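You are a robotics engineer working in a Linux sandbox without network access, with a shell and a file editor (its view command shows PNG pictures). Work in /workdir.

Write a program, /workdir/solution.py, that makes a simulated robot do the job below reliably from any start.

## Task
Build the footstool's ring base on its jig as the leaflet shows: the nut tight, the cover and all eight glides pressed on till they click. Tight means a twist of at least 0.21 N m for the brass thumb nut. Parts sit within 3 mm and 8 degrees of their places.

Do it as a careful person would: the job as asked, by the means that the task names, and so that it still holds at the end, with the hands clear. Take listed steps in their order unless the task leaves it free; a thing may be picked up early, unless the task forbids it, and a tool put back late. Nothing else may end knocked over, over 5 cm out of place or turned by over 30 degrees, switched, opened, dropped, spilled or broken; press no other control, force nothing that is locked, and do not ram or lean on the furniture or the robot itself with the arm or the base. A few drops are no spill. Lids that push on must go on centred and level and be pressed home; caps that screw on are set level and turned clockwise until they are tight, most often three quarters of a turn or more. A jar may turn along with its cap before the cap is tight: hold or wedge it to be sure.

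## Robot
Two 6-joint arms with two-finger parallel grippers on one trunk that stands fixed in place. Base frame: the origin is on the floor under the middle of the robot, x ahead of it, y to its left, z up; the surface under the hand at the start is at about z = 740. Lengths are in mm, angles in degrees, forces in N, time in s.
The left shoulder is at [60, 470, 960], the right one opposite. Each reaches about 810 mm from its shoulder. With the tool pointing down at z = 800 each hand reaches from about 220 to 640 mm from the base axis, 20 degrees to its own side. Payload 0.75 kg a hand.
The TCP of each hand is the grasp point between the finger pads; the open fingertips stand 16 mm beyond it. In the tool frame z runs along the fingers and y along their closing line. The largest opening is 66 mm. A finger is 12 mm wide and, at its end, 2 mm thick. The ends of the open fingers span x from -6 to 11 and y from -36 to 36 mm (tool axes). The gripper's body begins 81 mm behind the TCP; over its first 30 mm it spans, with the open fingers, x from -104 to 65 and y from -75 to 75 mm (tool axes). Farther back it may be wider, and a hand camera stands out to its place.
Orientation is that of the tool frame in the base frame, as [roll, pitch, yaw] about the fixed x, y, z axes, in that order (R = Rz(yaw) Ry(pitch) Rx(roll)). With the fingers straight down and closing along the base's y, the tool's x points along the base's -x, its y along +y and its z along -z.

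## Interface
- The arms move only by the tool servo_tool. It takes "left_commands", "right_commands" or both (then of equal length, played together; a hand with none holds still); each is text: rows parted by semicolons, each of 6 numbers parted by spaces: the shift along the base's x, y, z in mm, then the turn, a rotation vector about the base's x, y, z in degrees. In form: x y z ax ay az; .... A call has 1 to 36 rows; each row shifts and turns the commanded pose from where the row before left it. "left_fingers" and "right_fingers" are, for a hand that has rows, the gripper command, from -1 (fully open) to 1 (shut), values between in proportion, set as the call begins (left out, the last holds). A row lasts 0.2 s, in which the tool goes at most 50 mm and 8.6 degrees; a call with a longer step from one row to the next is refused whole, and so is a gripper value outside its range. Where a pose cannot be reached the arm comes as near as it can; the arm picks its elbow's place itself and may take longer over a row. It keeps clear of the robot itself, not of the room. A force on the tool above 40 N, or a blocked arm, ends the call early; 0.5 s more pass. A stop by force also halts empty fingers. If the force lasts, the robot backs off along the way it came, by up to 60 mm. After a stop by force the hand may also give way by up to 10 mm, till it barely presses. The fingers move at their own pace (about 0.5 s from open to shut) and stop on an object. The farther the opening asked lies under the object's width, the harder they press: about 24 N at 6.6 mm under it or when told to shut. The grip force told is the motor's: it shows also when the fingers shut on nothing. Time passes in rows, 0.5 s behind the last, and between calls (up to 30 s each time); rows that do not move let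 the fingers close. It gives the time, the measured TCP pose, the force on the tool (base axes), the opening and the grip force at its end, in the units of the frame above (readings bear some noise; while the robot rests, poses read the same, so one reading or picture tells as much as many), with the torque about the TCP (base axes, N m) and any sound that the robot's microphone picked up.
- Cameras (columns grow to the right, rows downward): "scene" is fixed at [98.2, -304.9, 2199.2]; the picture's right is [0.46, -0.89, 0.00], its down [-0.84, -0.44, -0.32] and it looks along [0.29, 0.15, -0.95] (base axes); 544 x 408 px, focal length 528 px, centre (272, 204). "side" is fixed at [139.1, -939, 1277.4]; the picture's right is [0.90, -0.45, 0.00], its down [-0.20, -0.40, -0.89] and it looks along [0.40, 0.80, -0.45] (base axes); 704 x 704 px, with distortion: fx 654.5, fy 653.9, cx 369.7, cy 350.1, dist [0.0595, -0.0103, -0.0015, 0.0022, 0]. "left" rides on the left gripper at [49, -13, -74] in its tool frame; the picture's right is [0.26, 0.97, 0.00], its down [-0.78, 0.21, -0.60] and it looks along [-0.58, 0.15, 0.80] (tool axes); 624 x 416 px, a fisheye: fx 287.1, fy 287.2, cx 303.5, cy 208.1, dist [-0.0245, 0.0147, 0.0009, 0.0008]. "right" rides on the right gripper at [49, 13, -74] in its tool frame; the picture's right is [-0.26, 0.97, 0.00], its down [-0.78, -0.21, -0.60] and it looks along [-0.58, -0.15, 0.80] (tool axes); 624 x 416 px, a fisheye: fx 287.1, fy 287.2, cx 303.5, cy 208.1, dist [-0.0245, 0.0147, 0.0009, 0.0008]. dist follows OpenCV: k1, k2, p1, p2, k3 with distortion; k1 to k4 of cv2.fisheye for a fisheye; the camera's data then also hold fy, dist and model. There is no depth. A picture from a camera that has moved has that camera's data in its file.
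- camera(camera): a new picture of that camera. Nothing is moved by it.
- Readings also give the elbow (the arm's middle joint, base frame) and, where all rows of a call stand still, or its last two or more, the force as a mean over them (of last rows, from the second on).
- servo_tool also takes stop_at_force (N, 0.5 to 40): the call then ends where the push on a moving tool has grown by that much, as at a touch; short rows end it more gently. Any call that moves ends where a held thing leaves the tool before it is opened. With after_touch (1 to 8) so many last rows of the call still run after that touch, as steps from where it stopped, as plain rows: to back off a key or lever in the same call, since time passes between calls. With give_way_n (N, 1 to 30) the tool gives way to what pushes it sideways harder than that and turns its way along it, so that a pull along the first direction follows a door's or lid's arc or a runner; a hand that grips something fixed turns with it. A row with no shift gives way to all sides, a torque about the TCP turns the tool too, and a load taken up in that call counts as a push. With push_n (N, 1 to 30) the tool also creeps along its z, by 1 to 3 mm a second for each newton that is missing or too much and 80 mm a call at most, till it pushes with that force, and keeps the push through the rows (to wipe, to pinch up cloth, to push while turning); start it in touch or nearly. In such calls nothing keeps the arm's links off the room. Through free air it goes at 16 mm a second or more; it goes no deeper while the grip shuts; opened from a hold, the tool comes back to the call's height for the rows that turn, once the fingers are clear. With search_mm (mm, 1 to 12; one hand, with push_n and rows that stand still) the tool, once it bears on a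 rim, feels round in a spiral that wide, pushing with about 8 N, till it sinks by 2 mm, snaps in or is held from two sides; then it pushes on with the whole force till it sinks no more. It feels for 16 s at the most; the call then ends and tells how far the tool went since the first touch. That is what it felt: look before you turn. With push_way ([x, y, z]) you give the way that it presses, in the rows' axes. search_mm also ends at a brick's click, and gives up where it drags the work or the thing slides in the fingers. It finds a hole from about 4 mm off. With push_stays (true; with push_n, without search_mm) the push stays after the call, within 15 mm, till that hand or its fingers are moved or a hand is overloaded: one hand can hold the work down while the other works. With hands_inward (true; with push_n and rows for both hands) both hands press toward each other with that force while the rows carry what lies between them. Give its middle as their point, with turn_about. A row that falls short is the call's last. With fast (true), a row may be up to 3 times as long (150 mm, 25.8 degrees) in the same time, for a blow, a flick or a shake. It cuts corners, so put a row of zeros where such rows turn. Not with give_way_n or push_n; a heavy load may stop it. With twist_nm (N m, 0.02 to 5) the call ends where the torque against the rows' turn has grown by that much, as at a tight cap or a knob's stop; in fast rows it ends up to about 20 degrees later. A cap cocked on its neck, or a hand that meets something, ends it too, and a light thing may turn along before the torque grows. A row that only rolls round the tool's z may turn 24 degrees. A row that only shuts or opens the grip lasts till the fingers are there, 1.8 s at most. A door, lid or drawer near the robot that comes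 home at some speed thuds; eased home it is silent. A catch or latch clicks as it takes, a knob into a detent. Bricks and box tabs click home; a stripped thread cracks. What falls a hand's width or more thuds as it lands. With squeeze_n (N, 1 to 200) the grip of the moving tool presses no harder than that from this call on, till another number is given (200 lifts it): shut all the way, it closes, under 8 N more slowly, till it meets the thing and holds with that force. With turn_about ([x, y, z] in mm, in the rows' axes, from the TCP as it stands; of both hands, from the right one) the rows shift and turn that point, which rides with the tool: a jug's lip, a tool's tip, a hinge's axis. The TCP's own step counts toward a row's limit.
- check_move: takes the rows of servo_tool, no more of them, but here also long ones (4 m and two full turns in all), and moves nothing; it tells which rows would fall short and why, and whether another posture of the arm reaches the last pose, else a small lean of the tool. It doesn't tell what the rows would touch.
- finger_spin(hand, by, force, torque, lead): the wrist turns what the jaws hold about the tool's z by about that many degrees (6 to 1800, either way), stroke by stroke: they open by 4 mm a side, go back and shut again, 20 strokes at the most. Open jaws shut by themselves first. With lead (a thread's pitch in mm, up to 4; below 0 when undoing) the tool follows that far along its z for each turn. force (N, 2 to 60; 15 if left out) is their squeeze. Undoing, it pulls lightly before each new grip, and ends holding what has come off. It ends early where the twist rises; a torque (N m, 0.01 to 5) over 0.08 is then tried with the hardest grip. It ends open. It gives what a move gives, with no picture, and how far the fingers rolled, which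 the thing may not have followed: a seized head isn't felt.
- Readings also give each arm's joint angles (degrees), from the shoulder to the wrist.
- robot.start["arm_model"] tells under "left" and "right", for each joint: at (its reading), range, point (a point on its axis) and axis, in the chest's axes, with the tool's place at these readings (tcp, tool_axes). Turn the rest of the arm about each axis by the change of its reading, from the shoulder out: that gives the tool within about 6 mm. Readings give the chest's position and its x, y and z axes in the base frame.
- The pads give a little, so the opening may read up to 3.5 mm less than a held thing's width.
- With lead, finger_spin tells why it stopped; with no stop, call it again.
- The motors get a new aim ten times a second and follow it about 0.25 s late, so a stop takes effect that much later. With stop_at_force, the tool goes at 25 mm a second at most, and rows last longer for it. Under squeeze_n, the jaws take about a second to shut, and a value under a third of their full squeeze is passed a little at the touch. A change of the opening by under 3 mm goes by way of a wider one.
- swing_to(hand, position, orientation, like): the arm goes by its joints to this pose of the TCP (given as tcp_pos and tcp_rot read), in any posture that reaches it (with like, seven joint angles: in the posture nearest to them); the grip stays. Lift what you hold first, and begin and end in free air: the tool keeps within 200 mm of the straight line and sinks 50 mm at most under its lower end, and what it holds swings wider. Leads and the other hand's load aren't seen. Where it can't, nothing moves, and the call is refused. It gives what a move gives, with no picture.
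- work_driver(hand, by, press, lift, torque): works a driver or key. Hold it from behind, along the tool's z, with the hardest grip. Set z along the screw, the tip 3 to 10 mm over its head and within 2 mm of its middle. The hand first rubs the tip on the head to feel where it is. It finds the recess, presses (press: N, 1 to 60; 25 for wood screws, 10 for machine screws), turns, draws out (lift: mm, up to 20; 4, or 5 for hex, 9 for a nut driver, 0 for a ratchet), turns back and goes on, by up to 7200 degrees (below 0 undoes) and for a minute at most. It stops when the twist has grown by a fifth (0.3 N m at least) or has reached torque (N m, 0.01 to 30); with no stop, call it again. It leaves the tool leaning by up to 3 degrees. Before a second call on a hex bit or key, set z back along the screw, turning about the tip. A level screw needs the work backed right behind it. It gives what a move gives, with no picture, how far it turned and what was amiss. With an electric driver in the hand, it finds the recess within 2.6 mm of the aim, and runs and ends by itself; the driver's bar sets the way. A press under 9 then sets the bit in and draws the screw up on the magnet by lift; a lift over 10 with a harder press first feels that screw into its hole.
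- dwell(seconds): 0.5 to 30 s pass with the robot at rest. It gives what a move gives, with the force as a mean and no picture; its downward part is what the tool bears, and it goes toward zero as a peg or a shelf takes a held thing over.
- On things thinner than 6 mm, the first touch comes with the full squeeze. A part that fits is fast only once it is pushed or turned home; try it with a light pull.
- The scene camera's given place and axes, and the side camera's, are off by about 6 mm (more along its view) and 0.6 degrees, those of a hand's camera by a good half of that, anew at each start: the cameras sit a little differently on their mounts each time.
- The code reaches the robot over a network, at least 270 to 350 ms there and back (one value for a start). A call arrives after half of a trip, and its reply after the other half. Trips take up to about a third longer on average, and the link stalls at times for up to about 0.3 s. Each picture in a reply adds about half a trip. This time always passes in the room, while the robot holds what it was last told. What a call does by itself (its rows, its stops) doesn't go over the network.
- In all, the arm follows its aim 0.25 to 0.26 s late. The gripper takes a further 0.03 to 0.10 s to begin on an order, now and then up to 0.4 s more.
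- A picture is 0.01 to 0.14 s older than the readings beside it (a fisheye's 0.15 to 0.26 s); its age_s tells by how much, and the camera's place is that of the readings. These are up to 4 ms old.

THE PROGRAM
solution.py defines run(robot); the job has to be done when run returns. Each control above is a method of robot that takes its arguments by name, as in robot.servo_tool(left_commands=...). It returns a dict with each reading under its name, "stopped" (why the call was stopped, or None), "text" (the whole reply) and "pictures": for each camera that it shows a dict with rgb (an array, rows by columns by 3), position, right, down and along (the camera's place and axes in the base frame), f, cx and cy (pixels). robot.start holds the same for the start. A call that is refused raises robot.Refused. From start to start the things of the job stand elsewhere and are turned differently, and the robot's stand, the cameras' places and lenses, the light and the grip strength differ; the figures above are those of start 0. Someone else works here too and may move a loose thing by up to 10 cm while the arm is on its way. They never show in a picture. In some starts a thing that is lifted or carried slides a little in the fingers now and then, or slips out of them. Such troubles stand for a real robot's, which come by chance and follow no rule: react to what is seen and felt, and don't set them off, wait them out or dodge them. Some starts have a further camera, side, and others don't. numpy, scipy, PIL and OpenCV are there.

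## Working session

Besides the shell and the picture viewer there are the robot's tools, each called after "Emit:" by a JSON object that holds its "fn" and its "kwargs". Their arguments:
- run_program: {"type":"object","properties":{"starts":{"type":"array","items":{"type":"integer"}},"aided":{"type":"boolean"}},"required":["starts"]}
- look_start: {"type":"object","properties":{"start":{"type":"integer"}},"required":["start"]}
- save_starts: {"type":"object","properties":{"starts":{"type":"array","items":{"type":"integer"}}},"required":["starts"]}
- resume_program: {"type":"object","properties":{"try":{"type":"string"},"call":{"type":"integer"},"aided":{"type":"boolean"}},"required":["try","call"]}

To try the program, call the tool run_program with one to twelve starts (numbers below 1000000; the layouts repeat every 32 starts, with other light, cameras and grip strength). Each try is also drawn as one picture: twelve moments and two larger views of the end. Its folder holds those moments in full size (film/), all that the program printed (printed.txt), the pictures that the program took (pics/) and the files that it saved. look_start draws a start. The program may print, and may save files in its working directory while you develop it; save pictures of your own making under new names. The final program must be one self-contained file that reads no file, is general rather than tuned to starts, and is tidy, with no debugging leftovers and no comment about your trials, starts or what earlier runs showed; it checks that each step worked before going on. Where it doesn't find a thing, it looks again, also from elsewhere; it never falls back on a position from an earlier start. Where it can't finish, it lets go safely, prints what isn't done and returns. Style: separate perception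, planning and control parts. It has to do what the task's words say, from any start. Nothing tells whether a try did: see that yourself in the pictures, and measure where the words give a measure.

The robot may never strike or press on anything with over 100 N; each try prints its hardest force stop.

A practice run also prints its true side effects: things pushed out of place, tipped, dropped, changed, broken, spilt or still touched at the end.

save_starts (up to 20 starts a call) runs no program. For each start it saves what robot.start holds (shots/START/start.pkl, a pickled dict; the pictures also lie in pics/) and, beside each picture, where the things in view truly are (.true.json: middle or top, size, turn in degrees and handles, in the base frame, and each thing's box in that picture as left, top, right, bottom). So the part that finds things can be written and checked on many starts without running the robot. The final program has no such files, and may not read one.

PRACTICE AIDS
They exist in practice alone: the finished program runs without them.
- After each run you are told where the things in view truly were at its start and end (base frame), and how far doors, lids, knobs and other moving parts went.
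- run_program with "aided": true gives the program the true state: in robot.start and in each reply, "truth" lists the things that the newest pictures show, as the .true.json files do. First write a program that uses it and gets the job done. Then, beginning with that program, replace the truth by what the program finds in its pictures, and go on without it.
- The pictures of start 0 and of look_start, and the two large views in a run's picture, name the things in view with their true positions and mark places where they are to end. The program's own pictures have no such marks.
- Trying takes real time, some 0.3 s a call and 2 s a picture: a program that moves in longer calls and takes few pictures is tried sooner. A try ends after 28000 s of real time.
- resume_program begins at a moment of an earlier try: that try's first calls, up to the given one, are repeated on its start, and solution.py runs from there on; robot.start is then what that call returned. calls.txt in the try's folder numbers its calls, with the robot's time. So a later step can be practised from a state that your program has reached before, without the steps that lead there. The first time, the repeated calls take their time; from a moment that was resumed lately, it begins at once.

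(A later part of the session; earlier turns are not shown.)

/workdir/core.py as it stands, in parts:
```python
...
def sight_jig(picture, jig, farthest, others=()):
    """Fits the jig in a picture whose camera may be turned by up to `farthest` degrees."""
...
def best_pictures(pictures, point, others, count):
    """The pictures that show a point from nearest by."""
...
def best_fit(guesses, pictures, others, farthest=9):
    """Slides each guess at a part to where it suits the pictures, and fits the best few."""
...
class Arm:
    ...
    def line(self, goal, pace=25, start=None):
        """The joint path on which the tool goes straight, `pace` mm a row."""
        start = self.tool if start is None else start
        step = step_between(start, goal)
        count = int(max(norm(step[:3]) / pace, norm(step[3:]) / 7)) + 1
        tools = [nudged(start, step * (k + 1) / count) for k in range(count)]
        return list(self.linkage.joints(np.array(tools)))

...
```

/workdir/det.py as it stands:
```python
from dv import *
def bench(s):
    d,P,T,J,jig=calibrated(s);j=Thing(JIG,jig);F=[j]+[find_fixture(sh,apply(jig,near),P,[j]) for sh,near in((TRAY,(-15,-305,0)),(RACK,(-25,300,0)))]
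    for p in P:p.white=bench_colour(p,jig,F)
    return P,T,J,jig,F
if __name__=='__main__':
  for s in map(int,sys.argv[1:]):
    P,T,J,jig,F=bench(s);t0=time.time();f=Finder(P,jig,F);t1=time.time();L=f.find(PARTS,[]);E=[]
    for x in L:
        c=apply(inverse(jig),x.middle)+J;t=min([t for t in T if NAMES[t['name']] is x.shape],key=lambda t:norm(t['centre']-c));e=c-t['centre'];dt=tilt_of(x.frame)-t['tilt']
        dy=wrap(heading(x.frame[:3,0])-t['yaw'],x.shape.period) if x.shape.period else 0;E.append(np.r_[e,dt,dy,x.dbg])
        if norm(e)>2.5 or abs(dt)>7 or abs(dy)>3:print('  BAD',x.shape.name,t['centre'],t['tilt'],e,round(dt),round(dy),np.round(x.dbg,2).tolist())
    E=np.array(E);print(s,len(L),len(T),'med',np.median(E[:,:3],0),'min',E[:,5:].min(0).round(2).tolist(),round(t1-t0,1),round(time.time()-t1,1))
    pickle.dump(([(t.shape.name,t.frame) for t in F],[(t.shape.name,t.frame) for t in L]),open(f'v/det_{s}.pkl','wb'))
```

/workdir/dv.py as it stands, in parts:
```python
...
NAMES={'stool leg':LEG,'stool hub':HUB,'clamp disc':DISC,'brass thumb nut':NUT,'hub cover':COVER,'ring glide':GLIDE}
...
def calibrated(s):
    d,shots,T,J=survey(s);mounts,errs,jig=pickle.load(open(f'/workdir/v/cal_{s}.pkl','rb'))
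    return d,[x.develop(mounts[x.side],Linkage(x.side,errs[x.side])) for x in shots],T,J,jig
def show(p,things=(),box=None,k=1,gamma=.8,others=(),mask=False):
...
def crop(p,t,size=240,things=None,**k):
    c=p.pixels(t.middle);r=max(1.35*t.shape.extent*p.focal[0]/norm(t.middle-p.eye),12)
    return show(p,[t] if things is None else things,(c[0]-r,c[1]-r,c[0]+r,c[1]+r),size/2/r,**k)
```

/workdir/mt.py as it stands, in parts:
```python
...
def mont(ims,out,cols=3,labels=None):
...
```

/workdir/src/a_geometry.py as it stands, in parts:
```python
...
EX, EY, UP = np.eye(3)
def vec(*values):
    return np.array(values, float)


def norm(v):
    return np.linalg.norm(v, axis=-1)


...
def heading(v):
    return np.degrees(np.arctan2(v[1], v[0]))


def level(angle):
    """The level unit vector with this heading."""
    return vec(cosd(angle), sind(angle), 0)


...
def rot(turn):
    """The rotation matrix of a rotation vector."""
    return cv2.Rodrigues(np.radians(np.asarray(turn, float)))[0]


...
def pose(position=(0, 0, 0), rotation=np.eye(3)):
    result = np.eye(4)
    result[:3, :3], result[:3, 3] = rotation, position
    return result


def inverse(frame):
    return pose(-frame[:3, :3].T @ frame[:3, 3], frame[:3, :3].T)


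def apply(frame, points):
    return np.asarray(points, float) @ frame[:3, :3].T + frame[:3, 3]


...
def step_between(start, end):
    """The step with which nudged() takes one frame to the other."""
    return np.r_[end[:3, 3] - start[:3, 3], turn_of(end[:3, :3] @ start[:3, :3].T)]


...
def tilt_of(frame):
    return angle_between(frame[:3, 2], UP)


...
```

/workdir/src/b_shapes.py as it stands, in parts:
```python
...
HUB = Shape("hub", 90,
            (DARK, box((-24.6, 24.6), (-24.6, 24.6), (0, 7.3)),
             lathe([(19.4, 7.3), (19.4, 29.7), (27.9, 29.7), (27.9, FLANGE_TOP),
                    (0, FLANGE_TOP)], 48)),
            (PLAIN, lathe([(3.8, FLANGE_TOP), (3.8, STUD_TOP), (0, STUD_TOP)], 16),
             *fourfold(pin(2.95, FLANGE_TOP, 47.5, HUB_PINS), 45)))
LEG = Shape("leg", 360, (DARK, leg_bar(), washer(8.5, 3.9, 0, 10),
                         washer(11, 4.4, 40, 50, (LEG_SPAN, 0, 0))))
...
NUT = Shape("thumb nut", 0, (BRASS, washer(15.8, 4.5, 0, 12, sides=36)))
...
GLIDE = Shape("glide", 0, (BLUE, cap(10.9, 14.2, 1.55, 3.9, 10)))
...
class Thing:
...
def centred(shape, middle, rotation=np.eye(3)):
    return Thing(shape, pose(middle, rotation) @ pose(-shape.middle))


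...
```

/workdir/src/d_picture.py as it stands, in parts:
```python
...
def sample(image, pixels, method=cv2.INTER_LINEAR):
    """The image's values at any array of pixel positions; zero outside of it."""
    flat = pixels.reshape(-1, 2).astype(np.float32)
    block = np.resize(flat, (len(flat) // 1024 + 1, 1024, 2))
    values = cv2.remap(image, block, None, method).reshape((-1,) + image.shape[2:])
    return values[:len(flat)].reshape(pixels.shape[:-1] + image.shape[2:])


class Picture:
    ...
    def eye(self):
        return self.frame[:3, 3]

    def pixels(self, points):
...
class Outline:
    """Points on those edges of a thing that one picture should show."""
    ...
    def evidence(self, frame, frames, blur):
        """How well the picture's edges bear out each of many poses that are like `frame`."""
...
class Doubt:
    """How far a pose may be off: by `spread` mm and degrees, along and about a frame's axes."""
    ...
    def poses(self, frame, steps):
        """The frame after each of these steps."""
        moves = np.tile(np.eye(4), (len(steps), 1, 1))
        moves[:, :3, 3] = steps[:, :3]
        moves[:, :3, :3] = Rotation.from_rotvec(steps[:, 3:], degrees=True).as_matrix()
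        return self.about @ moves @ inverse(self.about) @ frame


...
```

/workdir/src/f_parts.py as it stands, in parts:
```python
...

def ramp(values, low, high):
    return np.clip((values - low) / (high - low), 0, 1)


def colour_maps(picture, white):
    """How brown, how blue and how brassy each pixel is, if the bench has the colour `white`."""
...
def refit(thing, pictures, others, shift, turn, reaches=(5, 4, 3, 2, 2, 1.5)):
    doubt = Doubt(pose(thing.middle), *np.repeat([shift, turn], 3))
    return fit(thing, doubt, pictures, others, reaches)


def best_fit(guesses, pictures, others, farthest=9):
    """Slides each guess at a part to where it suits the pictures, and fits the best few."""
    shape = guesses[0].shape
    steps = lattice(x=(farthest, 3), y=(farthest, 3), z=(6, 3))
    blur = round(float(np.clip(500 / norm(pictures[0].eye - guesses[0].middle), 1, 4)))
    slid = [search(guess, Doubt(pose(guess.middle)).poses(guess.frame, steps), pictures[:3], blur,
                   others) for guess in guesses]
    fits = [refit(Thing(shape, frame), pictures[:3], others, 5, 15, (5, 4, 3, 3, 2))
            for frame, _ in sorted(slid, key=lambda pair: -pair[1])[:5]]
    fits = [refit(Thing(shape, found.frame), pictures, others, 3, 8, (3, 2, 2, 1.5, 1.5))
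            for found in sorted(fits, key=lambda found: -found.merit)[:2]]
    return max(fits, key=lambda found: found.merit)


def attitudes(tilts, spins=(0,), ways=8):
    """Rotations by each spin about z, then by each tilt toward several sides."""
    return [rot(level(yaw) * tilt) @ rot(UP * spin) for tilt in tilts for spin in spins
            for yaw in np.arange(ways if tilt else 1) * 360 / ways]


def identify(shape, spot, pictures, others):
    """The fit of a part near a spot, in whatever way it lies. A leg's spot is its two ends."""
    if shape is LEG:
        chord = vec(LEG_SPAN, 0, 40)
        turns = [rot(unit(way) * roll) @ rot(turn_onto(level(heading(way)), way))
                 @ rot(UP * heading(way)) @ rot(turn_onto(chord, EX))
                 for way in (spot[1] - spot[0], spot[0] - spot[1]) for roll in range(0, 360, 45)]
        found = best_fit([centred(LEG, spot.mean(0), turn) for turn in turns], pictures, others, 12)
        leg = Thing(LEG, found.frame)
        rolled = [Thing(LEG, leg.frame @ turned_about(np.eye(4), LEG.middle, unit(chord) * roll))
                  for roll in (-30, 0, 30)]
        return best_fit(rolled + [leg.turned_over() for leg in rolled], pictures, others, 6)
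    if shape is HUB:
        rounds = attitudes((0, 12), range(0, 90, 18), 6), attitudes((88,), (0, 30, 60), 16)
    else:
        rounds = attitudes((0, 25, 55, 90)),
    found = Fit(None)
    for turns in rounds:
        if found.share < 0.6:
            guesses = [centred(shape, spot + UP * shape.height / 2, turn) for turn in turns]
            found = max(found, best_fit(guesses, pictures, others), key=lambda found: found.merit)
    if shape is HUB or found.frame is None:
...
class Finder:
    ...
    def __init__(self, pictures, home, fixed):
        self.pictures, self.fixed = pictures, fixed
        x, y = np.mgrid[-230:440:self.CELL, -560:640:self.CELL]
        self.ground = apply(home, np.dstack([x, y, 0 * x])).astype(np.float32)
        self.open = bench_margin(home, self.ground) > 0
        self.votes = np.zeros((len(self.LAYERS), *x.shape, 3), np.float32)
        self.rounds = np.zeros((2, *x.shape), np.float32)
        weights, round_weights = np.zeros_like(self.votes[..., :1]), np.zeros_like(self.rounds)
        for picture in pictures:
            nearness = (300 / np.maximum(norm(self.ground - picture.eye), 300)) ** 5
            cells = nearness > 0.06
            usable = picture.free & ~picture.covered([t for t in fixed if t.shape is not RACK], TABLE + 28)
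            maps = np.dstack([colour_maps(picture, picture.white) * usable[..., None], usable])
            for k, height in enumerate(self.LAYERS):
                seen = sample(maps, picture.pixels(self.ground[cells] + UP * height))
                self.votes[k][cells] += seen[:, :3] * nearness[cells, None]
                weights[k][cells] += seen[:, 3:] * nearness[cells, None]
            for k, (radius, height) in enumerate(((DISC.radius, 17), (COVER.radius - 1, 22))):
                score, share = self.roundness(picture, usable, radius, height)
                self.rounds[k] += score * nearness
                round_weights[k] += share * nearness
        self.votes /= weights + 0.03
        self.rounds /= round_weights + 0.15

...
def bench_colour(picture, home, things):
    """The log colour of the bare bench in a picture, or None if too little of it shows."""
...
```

```bash
cd /workdir && cat > t.py <<'E'
from det import *
ims=[]
for s,sh,c in((26,HUB,(660,-245,780)),(2,LEG,(457,353,760)),(1,NUT,(606,-123,754)),(7,LEG,(349,367,754))):
    P,T,J,jig,F=bench(s)
    t=min([t for t in T if NAMES[t['name']] is sh],key=lambda t:norm(vec(*t['centre'])-c));print(t)
    c=apply(jig,vec(*t['centre'])-J)
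    pics=best_pictures(P,c,F,5)
    if sh is LEG:G=[centred(sh,c,rot(UP*t['yaw'])@rot(EY*p)@rot(EX*r)) for p in(-20,0,20) for r in range(0,360,30)]
    else:G=[centred(sh,c,rot(level(a)*t['tilt'])@rot(UP*t['yaw'])) for a in range(0,360,30)]
    f=best_fit(G,pics,F);x=Thing(sh,f.frame);print(f.share,f.detail,x.middle-c,tilt_of(f.frame))
    ims+=[crop(p,x,280,others=F) for p in pics]
mont(ims,5,'v/a.png')
E
cat mt.py; python3 t.py
```

```text
import sys,glob,numpy as np,cv2
from PIL import Image
def mont(ims,out,cols=3,labels=None):
    h=max(i.shape[0] for i in ims);w=max(i.shape[1] for i in ims)
    rows=(len(ims)+cols-1)//cols
    M=np.zeros((rows*h,cols*w,3),np.uint8)
    for k,i in enumerate(ims):
        if i.ndim==2:i=np.dstack([i]*3)
        r,c=divmod(k,cols);M[r*h:r*h+i.shape[0],c*w:c*w+i.shape[1]]=i
        if labels: cv2.putText(M,str(labels[k]),(c*w+3,r*h+14),0,.5,(0,255,0),1,cv2.LINE_AA)
    Image.fromarray(M).save(out)
if __name__=='__main__':
    fs=sys.argv[3:]
    mont([np.array(Image.open(f).convert('RGB')) for f in fs],sys.argv[1],int(sys.argv[2]),[f.split('/')[-1] for f in fs])
{'name': 'stool hub', 'centre': [657.0, -242.0, 780.0], 'size': [56.0, 56.0, 69.0], 'yaw': 61.0, 'tilt': 11, 'foot_top_z': [739.0, 822.0]}
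0.7173771691590264 0.7010809723556366 [ 0.4 -0.2 -0.3] 10.60150760571896
{'name': 'stool leg', 'centre': [455.0, 355.0, 758.0], 'size': [144.0, 22.0, 50.0], 'yaw': -177.0, 'tilt': 19, 'foot_top_z': [711.0, 805.0]}
0.4744846557594859 0.45535726957017253 [ -0.6 -12.8   1. ] 157.7058539866213
{'name': 'brass thumb nut', 'centre': [606.0, -123.0, 754.0], 'size': [32.0, 32.0, 12.0], 'yaw': -147.0, 'tilt': 35, 'foot_top_z': [736.0, 772.0]}
0.8510337484429792 0.8302307196842923 [-0.7  0.   0.2] 37.59152132667619
{'name': 'stool leg', 'centre': [349.0, 367.0, 754.0], 'size': [144.0, 22.0, 50.0], 'yaw': -51.0, 'tilt': 89, 'foot_top_z': [737.0, 772.0]}
0.6731932788871845 0.6607340932494479 [ 0.2  1.4 -3.8] 92.4696588337463Traceback (most recent call last):
  File "/workdir/t.py", line 12, in <module>
    mont(ims,5,'v/a.png')
    ~~~~^^^^^^^^^^^^^^^^^
  File "/workdir/mt.py", line 5, in mont
    rows=(len(ims)+cols-1)//cols
          ~~~~~~~~^~~~~
TypeError: unsupported operand type(s) for +: 'int' and 'str'
```

View /workdir/v/a.png

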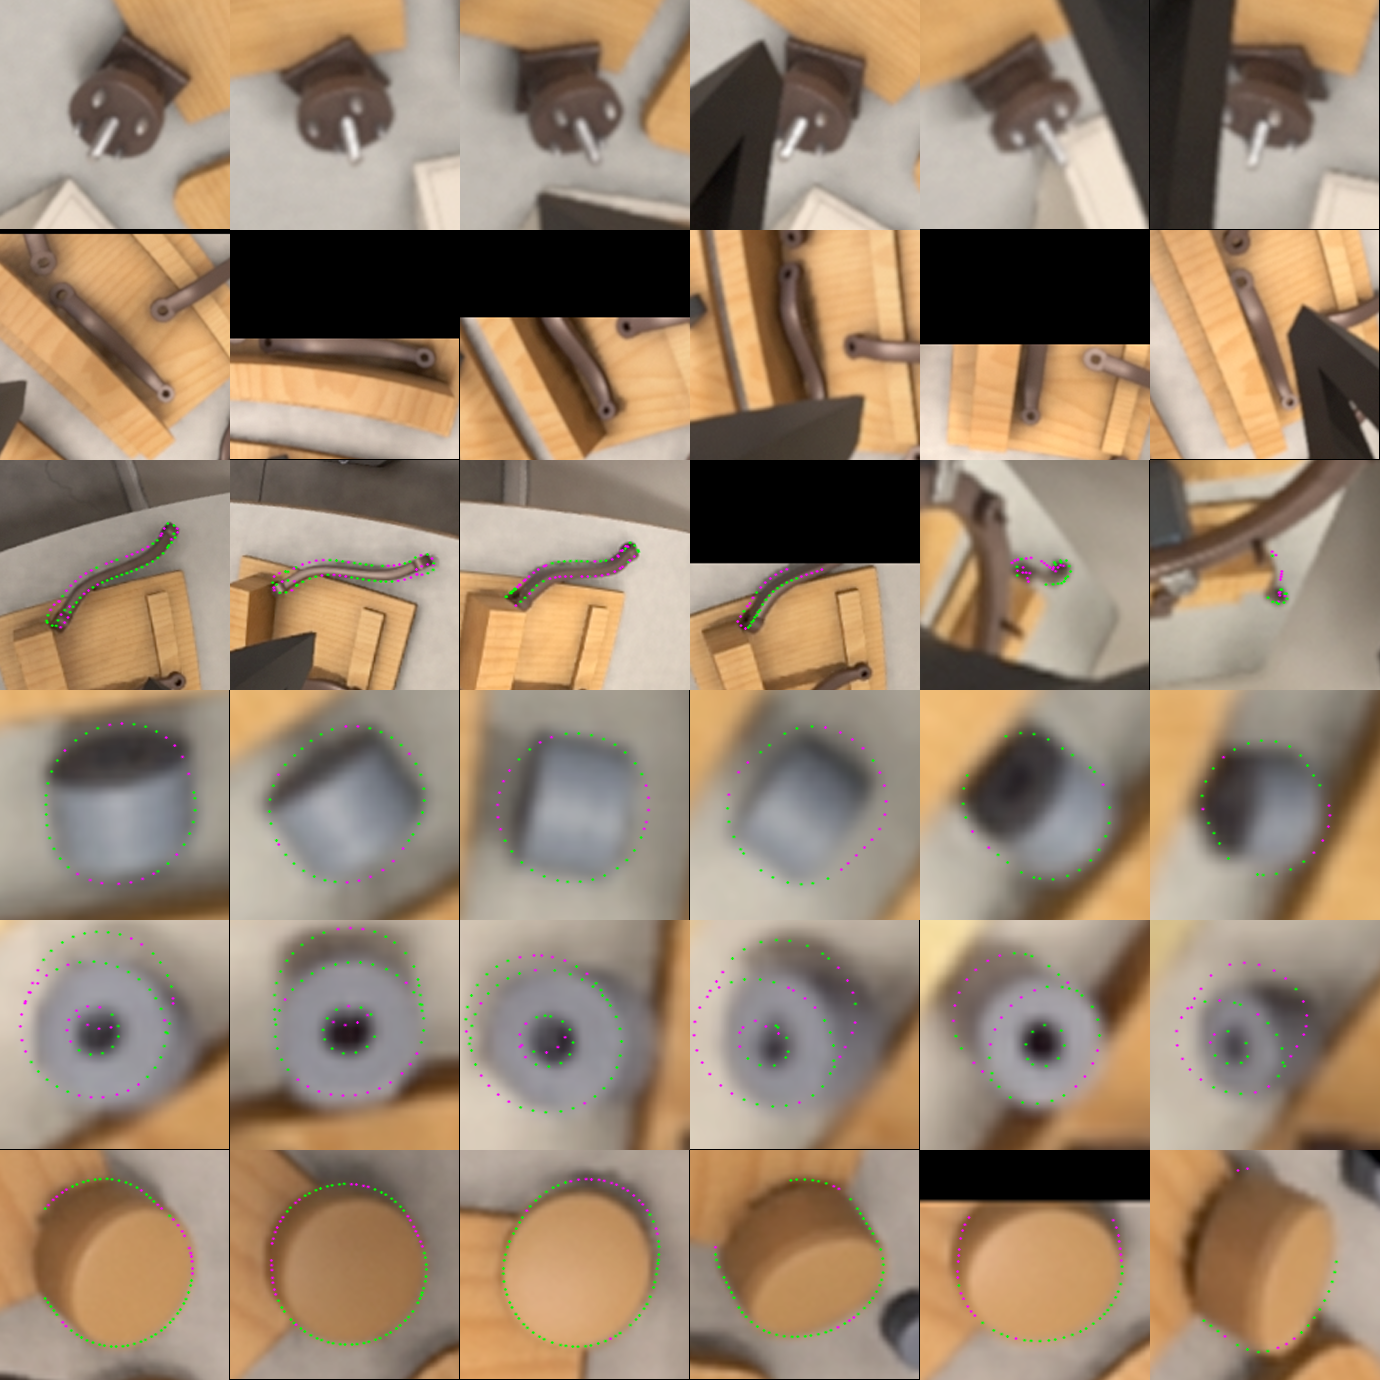

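```bash
cd /workdir && cat > ed.py <<'E'
def sub(f,a,b,n=1):
    f=f if '/' in f or f.startswith(('d_s','det','dv')) else 'src/'+f
    s=open(f).read();assert s.count(a)>=1,(f,a);assert n!=1 or s.count(a)==1,(f,a,s.count(a));open(f,'w').write(s.replace(a,b))
def between(f,a,b,new):
    f=f if '/' in f else 'src/'+f
    s=open(f).read();i=s.index(a);j=len(s) if b is None else s.index(b,i+1);open(f,'w').write(s[:i]+new+s[j:])
E
python3 - <<'E'
from ed import *
between('f_parts.py','def best_fit','def attitudes','''def home_in(thing, pictures, others, spread):
    """A random search that narrows in on the pose where a part's edges and colour show best."""
    outlines = [o for o in (Outline(thing, p, others) for p in pictures) if o.rim.sum() > 4]
    if not outlines:
        return thing.frame, 0
    doubt, random = Doubt(thing.frame @ pose(thing.shape.middle)), np.random.default_rng(0)
    elite = random.normal(size=(40, 6)) * spread
    for count in (400, 200, 150, 150):
        steps = random.multivariate_normal(elite.mean(0), np.cov(elite.T), count)
        frames, scores = doubt.poses(thing.frame, steps), 0
        for outline in outlines:
            picture = outline.picture
            blur = round(float(np.clip(500 / norm(picture.eye - thing.middle), 1, 4)))
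            scores = scores + outline.evidence(thing.frame, frames, blur)
            if thing.shape in COLOURS:
                inside = (outline.points - 3 * outline.outward)[outline.rim][::3]
                points = inside @ np.swapaxes(frames[:, :3, :3], 1, 2) + frames[:, None, :3, 3]
                colour = sample(picture.maps, picture.pixels(points))[..., COLOURS[thing.shape]]
                scores = scores + colour.sum(1)
        elite = steps[np.argsort(-scores)[:20]]
    return frames[scores.argmax()], scores.max() / (sum(len(o.points) for o in outlines) + 10)


def best_fit(guesses, pictures, others, shift=6):
    """Searches round each guess at a part, and fits the best few."""
    shape = guesses[0].shape
    spread = np.r_[shift, shift, shift, {LEG: (15, 6, 5), HUB: (8, 8, 8)}.get(shape, (12, 12, 1))]
    near = [home_in(guess, pictures[:3], others, spread) for guess in guesses]
    fits = [refit(Thing(shape, frame), pictures, others, 4, 15, (4, 3, 3, 2, 2, 1.5, 1.5))
            for frame, _ in sorted(near, key=lambda pair: -pair[1])[:4]]
    return max(fits, key=lambda found: found.merit)


''')
sub('f_parts.py','def ramp(','COLOURS = {HUB: 0, LEG: 0, GLIDE: 1, NUT: 2}\n\n\ndef ramp(')
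sub('f_parts.py','pictures, others, 12)','pictures, others)')
sub('f_parts.py','pictures, others, 6)','pictures, others, 4)')
sub('f_parts.py','attitudes((0, 12), range(0, 90, 18), 6)','attitudes((0, 10), range(0, 90, 18), 3)')
sub('f_parts.py','colour_maps(picture, picture.white)','picture.maps')
sub('det.py','p.white=bench_colour(p,jig,F)','p.maps=colour_maps(p,bench_colour(p,jig,F))')
E
(python3 det.py 0 1 2 4 7 > o1.txt 2>&1 &) ; python3 det.py 8 15 18 19 26; sleep 5; cat o1.txt
```

```text
8 16 16 med [ 0.1 -0.5  0.3] min [0.85, 0.73, 0.74] 2.7 14.5
  miss thumb nut [612.6 568.6 745. ] 0.67 0.29
  miss thumb nut [612.6 541.1 745. ] 0.64 0.25
  miss thumb nut [612.6 513.6 745. ] 0.62 0.36
15 16 16 med [-0.2 -0.2  0.6] min [0.59, 0.7, 0.69] 2.4 17.8
18 16 16 med [-0.1 -0.5  0.2] min [0.84, 0.68, 0.67] 2.7 15.0
19 16 16 med [-0.2 -0.3  0.7] min [0.85, 0.74, 0.73] 2.6 14.5
26 16 16 med [ 0.1 -0.4 -0.1] min [0.82, 0.68, 0.69] 2.6 15.4
```

```bash
cd /workdir && sleep 10; cat o1.txt
```

```text
(no output)
```

```bash
cd /workdir && sleep 5; cat o1.txt; ps aux | grep det.py | head -3
```

```text
  miss hub [ 704.1 -264.4  745. ] 0.95 0.41
  miss hub [701.6 338.1 745. ] 0.69 0.28
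  miss hub [704.6 280.6 745. ] 0.62 0.23
  miss hub [446.6 343.5 745. ] 0.57 0.33
  miss leg [793.7  93.9 786.5] 0.66 0.39
  miss leg [670.2 210.3 772.7] 0.65 0.36
  miss leg [ 798.9 -533.6  786. ] 0.57 0.37
  miss leg [ 759.  -545.2  783. ] 0.55 0.38
0 14 16 med [-0.3 -0.7  0.7] min [0.81, 0.64, 0.71] 2.7 32.0
  BAD glide [366.0, -220.0, 747.0] 0 [-0.4  0.6  3. ] 65 0 [0.92, 0.67, 0.56]
  BAD leg [697.0, 393.0, 749.0] 19 [-2.6  1.1  3.7] 1 2 [1.23, 0.54, 0.52]
  BAD leg [401.0, 366.0, 753.0] 15 [-0.1  1.5 -2.2] 0 1 [1.11, 0.67, 0.64]
1 16 16 med [-0.1 -0.3 -0.3] min [0.72, 0.54, 0.52] 2.7 15.4
  miss leg [457.4 353.7 764.5] 1.11 0.45
  miss leg [457.4 353.7 764.5] 0.73 0.45
  miss leg [457.4 353.7 764.5] 0.73 0.45
  miss leg [457.4 353.7 764.5] 0.73 0.45
2 15 16 med [-0.3 -0.6  0.6] min [0.63, 0.71, 0.69] 2.6 18.0
  miss thumb nut [613.  566.8 745. ] 0.62 0.32
  miss thumb nut [612.8 536.8 745. ] 0.6 0.26
  miss thumb nut [615.1 509.3 745. ] 0.58 0.31
  BAD glide [556.0, -153.0, 752.0] 138 [-1.2 -1.7  0.8] -61 0 [0.93, 0.66, 0.57]
  BAD glide [742.0, -366.0, 747.0] 0 [-0.8 -1.3  0.3] 80 0 [0.89, 0.67, 0.56]
  BAD leg [607.0, 236.0, 755.0] 12 [ 0.  -0.1  0.8] 102 -16 [1.16, 0.66, 0.64]
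4 16 16 med [-0.5 -0.5  0.7] min [0.56, 0.66, 0.56] 2.6 17.7
  BAD hub [791.0, -322.0, 774.0] 0 [-0.7 -0.7 -2.7] 7 1 [0.86, 0.53, 0.46]
7 16 16 med [-0.2 -0.7 -0.2] min [0.79, 0.53, 0.46] 2.6 18.6
agent     3539  0.0  0.0   4320  2612 ?        S    14:52   0:00 grep det.py
```

```bash
cd /workdir && sed -i "s/^for s,sh,c in.*/for s,sh,c in((0,HUB,(707,-270,780)),(2,LEG,(457,353,760)),(1,GLIDE,(366,-220,747)),(1,LEG,(697,393,754)),(4,LEG,(607,236,755))):/; s/mont(ims,5,'v\/a.png')/mont(ims,'v\/a.png',5)/" t.py && python3 t.py
```

```text
{'name': 'stool hub', 'centre': [707.0, -270.0, 781.0], 'size': [56.0, 56.0, 69.0], 'yaw': -152.0, 'tilt': 11, 'foot_top_z': [739.0, 822.0]}
0.6207311969418239 0.6368157552048261 [-0.1 -0.4 -1.1] 10.38470112318287
{'name': 'stool leg', 'centre': [455.0, 355.0, 758.0], 'size': [144.0, 22.0, 50.0], 'yaw': -177.0, 'tilt': 19, 'foot_top_z': [711.0, 805.0]}
0.4366605935711113 0.44174518024541765 [  1.7 -11.3  -2.9] 150.84725316472233
{'name': 'ring glide', 'centre': [366.0, -220.0, 747.0], 'size': [22.0, 22.0, 14.0], 'yaw': -171.0, 'tilt': 0, 'foot_top_z': [740.0, 754.0]}
0.8300939486967991 0.8024275985991773 [-0.8 -0.   1. ] 2.167808274904857
{'name': 'stool leg', 'centre': [697.0, 393.0, 749.0], 'size': [144.0, 22.0, 50.0], 'yaw': -65.0, 'tilt': 19, 'foot_top_z': [702.0, 796.0]}
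0.542847108862287 0.5334072584679869 [-1.9 -0.3  3.7] 21.92481580225062
{'name': 'stool leg', 'centre': [607.0, 236.0, 755.0], 'size': [144.0, 22.0, 50.0], 'yaw': -140.0, 'tilt': 12, 'foot_top_z': [715.0, 794.0]}
0.8299986887059877 0.8065252665951481 [0.3 0.2 0.1] 12.314302095384805
```

View /workdir/v/a.png

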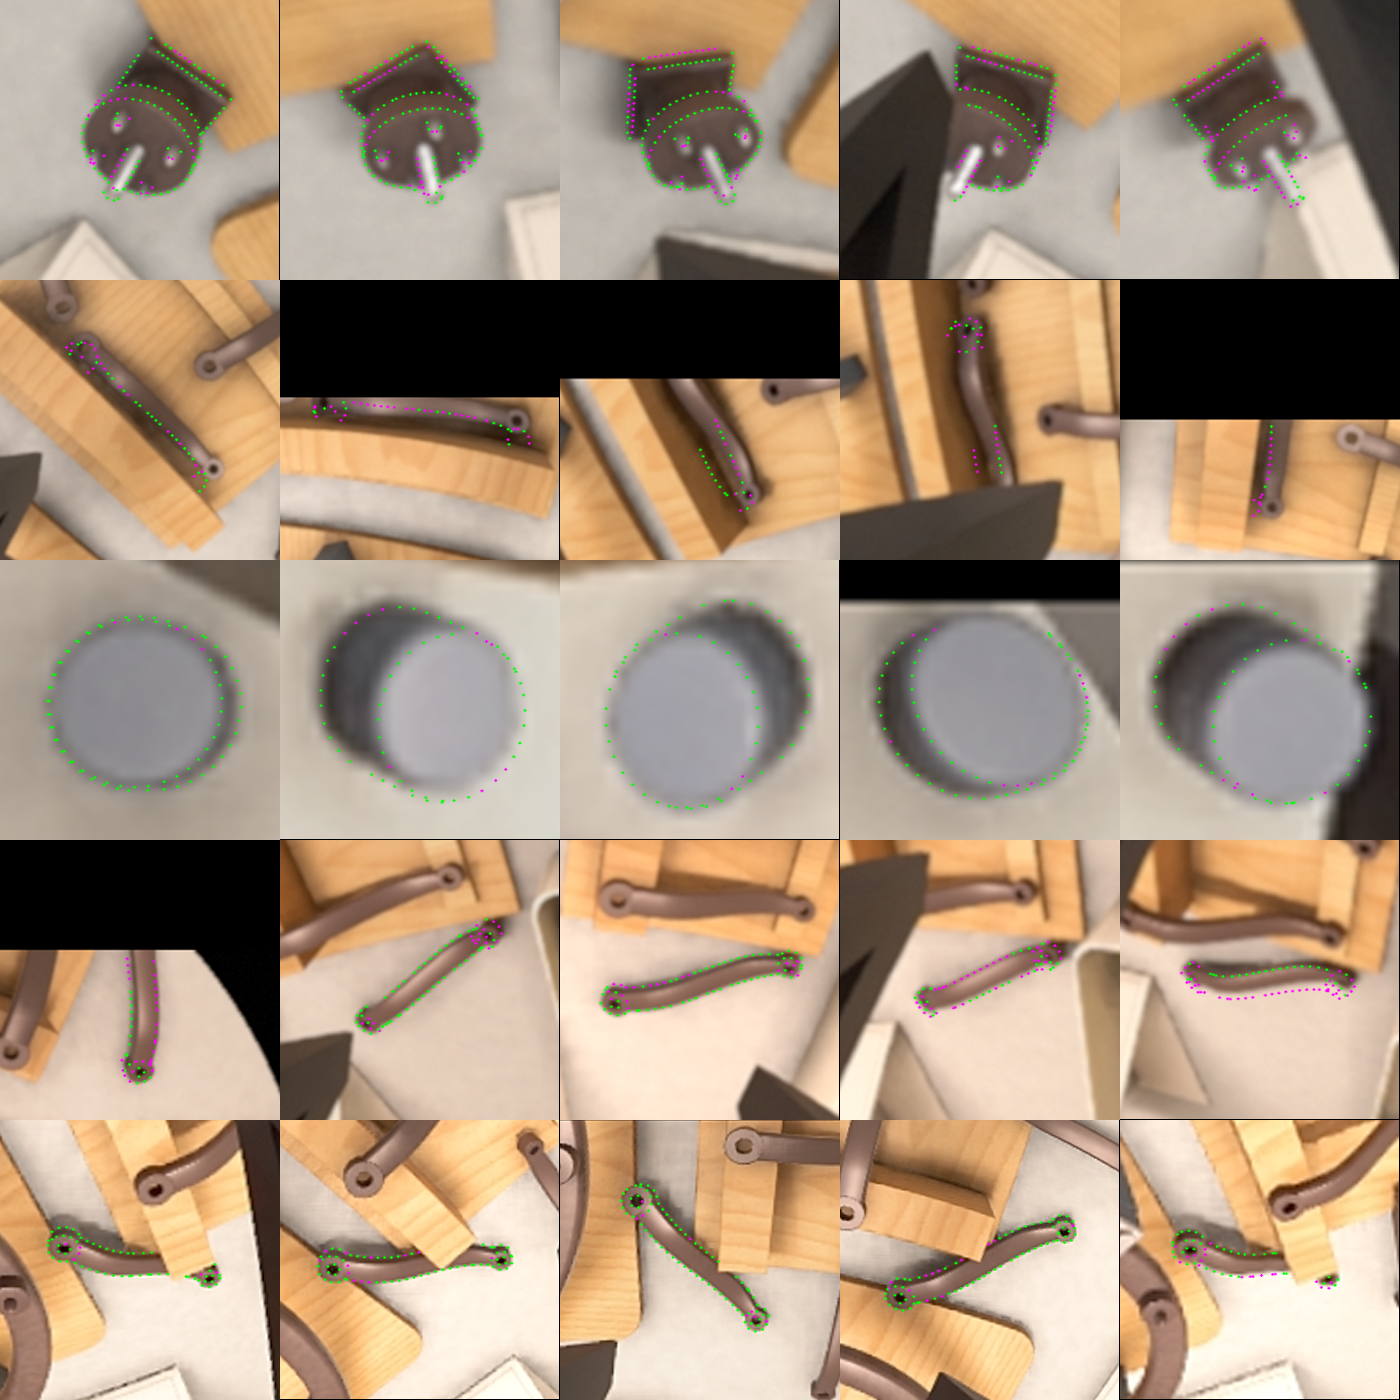

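```bash
cd /workdir && cat > t.py <<'E'
from det import *
ims=[]
for s,ks in((2,(1,4,5)),(1,(1,2,4))):
    P,T,J,jig,F=bench(s)
    print(apply(inverse(jig),F[2].frame[:3,3]),heading(F[2].frame[:3,0]))
    ims+=[show(P[k],F,others=F) for k in ks]
    for p in P:
        f=sight_jig(p,jig,2);print(round(f.share,2),f.count,step_between(np.eye(4),inverse(p.frame)@f.frame@inverse(jig)@p.frame),end=' | ')
mont(ims,'v/a.png',3)
E
python3 t.py
```

```text
[-32.9 307.4  -0. ] 0.0222412674750878
0.8 61 [ 2.   1.9 -1.2  0.1 -0.1  0.2] | 0.72 165 [-1.4 -0.4  0.9 -0.1  0.   0.1] | 0.74 120 [ 1.1 -0.9 -1.5 -0.3 -0.   0. ] | 0.79 221 [ 0.1  0.6  0.7  0.2 -0.1 -0. ] | 0.73 237 [ 0.3 -0.   0.7 -0.  -0.1  0. ] | 0.78 360 [ 0.3 -0.1  0.1 -0.  -0.   0. ] | 0.73 455 [-0.9 -0.3 -0.1 -0.1  0.1  0.1] | 0.72 412 [ 0.4  1.3 -0.1  0.1  0.  -0. ] | 0.67 437 [-1.1  0.5 -0.3  0.   0.2  0. ] | 0.74 66 [2.  3.4 0.9 0.4 0.1 0.3] | 0.71 75 [ 0.3 -0.1 -1.1 -0.1 -0.  -0.1] | 0.75 165 [-1.8  0.3 -1.8 -0.   0.1  0. ] | 0.82 233 [ 0.  -0.1  1.4  0.   0.1 -0. ] | 0.77 362 [-0.8 -0.  -0.4 -0.   0.1 -0. ] | 0.84 456 [ 0.1 -0.2 -0.1 -0.   0.   0. ] | 0.84 454 [ 0.4  0.4 -0.2  0.1 -0.1 -0. ] | 0.84 388 [ 0.3 -0.4  0.5 -0.  -0.1  0.1] | 0.75 410 [ 0.4 -0.1  0.4  0.  -0.1 -0. ] | [-34.  306.8   0. ] 0.6884364290674255
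0.82 69 [ 2.7  2.5 -0.6  0.4 -0.1  0.4] | 0.75 188 [-0.6 -0.5 -0.1  0.   0.1  0. ] | 0.77 162 [ 0.8  1.4 -0.2  0.  -0.1  0. ] | 0.74 238 [-0.1  0.7  0.8  0.  -0.1 -0. ] | 0.74 281 [ 0.5  0.9  0.2  0.1 -0.2 -0. ] | 0.79 358 [ 0.6 -0.1  0.2 -0.  -0.   0.1] | 0.73 452 [-0.5 -0.8  0.1 -0.2  0.1  0. ] | 0.75 418 [0.5 0.9 0.  0.2 0.  0. ] | 0.7 454 [-1.1  2.1 -0.1  0.4  0.2  0.1] | 0 0 [ 0.1 -0.2  0.3  0.1  0.  -0. ] | 0.76 85 [-3.7 -0.5 -1.2 -0.   0.   0.1] | 0.74 130 [-1.6  0.8 -0.8 -0.   0.1 -0. ] | 0.78 248 [-0.1 -0.4  1.1  0.1  0.1 -0. ] | 0.77 318 [-0.4 -0.1 -0.  -0.   0.1 -0. ] | 0.86 363 [-0.2 -0.4  0.5 -0.1  0.1  0. ] | 0.81 480 [ 0.3  0.1 -0.1  0.  -0.  -0.1] | 0.8 378 [ 0.2  0.8 -0.4  0.1 -0.1 -0. ] | 0.75 417 [ 0.8  0.3 -0.2  0.  -0.2  0.1] | 
```

View /workdir/v/a.png

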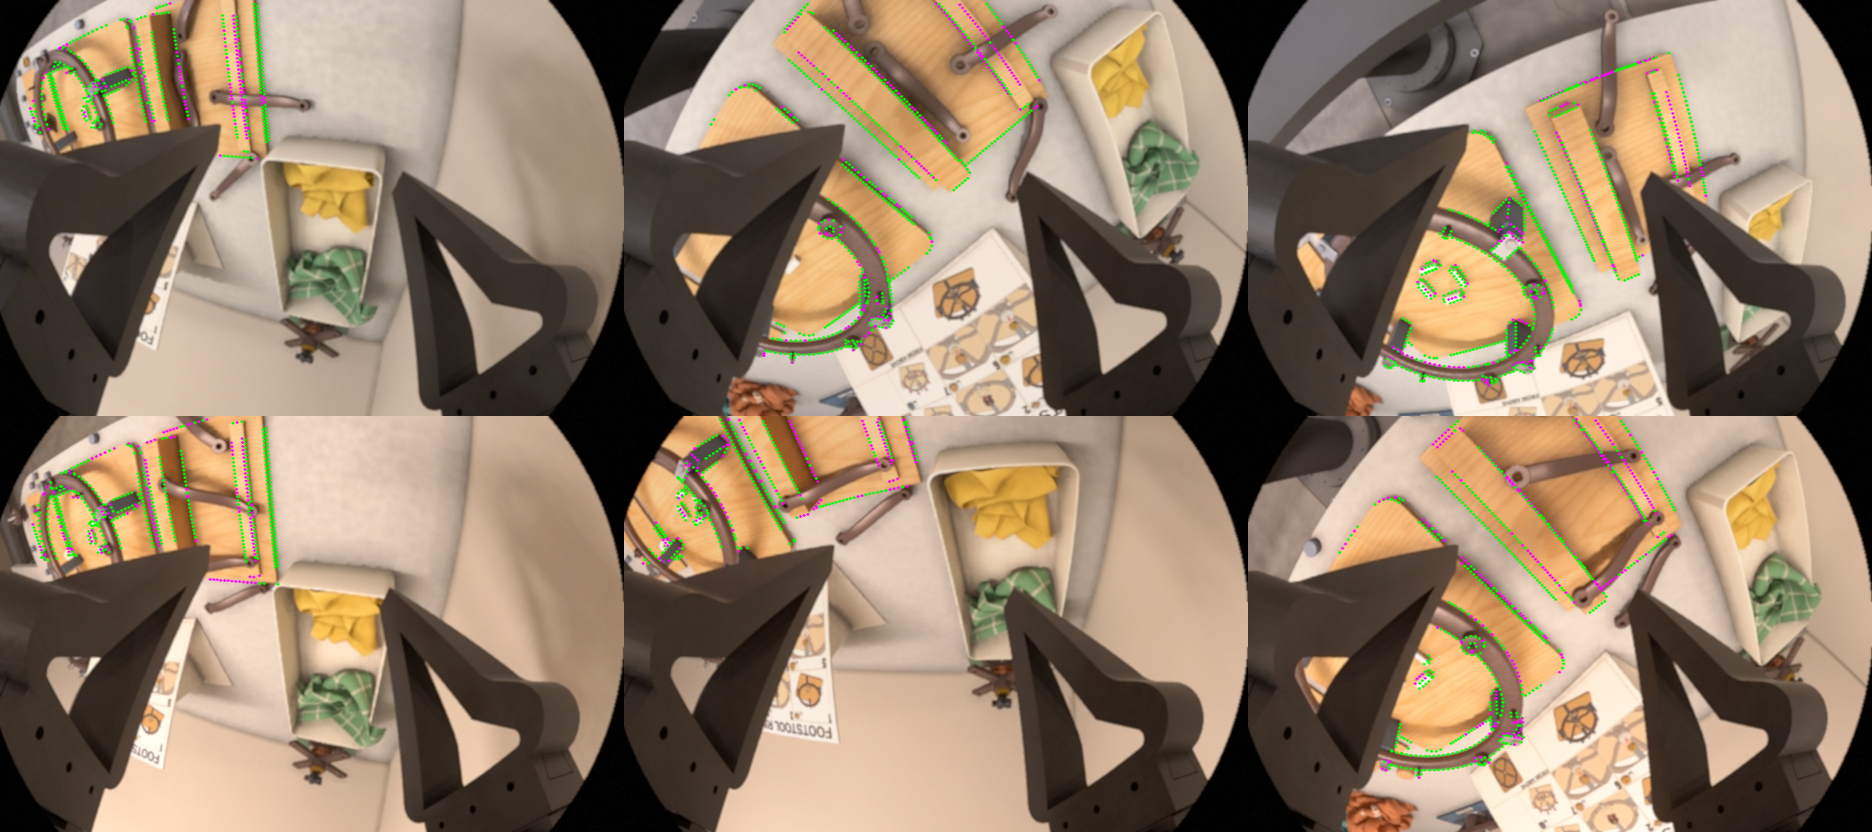

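```bash
cd /workdir && cat > t.py <<'E'
from det import *
def ortho(p,jig,xs,ys,z,k=1.):
    x,y=np.mgrid[xs[1]:xs[0]:-k,ys[1]:ys[0]:-k];im=sample(p.rgb,p.pixels(apply(jig,np.dstack([x,y,0*x+z])))).copy()
    for v in range(-600,800,50):
        cv2.line(im,(0,int((xs[1]-v)/k)),(9999,int((xs[1]-v)/k)),(0,0,255),1);cv2.putText(im,str(v),(0,int((xs[1]-v)/k)),0,.35,(0,0,255))
        cv2.line(im,(int((ys[1]-v)/k),0),(int((ys[1]-v)/k),9999),(0,0,255),1);cv2.putText(im,str(v),(int((ys[1]-v)/k),10),0,.35,(0,0,255))
    return im
ims=[]
for s in(2,1,26):
    d,P,T,J,jig=calibrated(s)
    for k in(0,1,2,4):ims.append(ortho(P[k],jig,(60,420),(330,630),75))
    ims.append(ortho(P[3],jig,(60,420),(330,630),0))
mont(ims,'v/a.png',5)
E
python3 t.py
```

```text
(no output)
```

View /workdir/v/a.png

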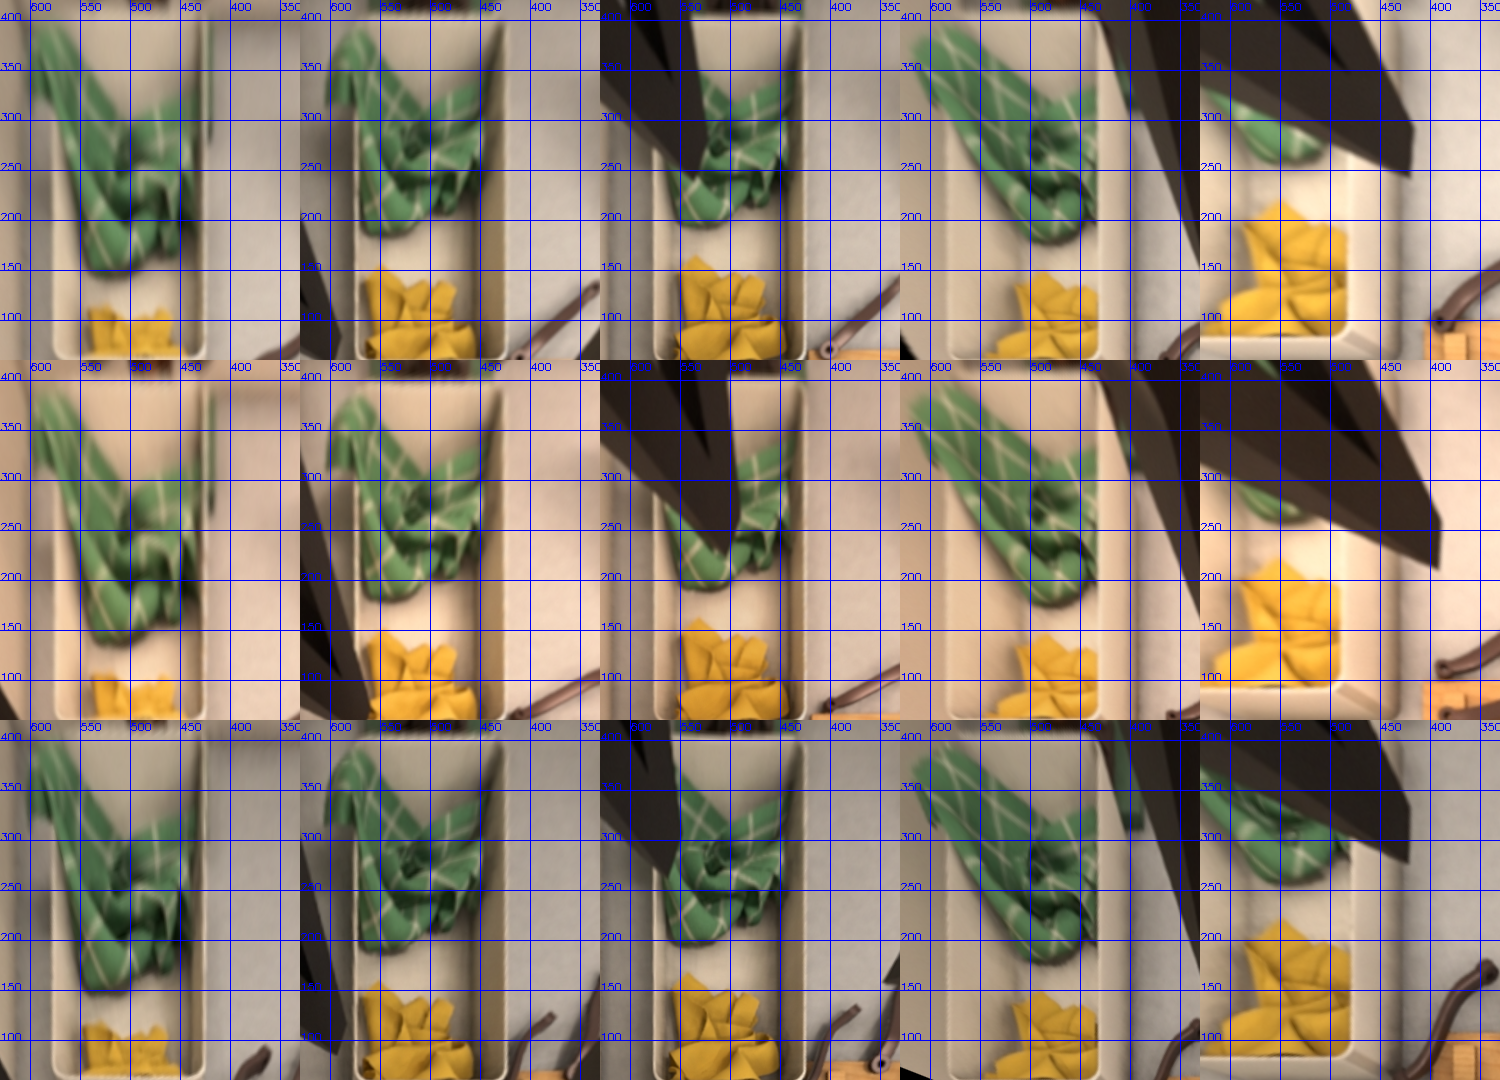

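```bash
cd /workdir && python3 - <<'E'
s=open('t.py').read();s=s[:s.index('ims=[]')]
open('ortho.py','w').write(s)
open('t.py','w').write('''from ortho import *
ims=[]
for s in(2,1,26,0):
    d,P,T,J,jig=calibrated(s)
    for k in(7,12):ims.append(ortho(P[k],jig,(130,480),(-650,300),0,1.3))
mont(ims,'v/a.png',2)
''')
E
python3 t.py
```

```text
(no output)
```

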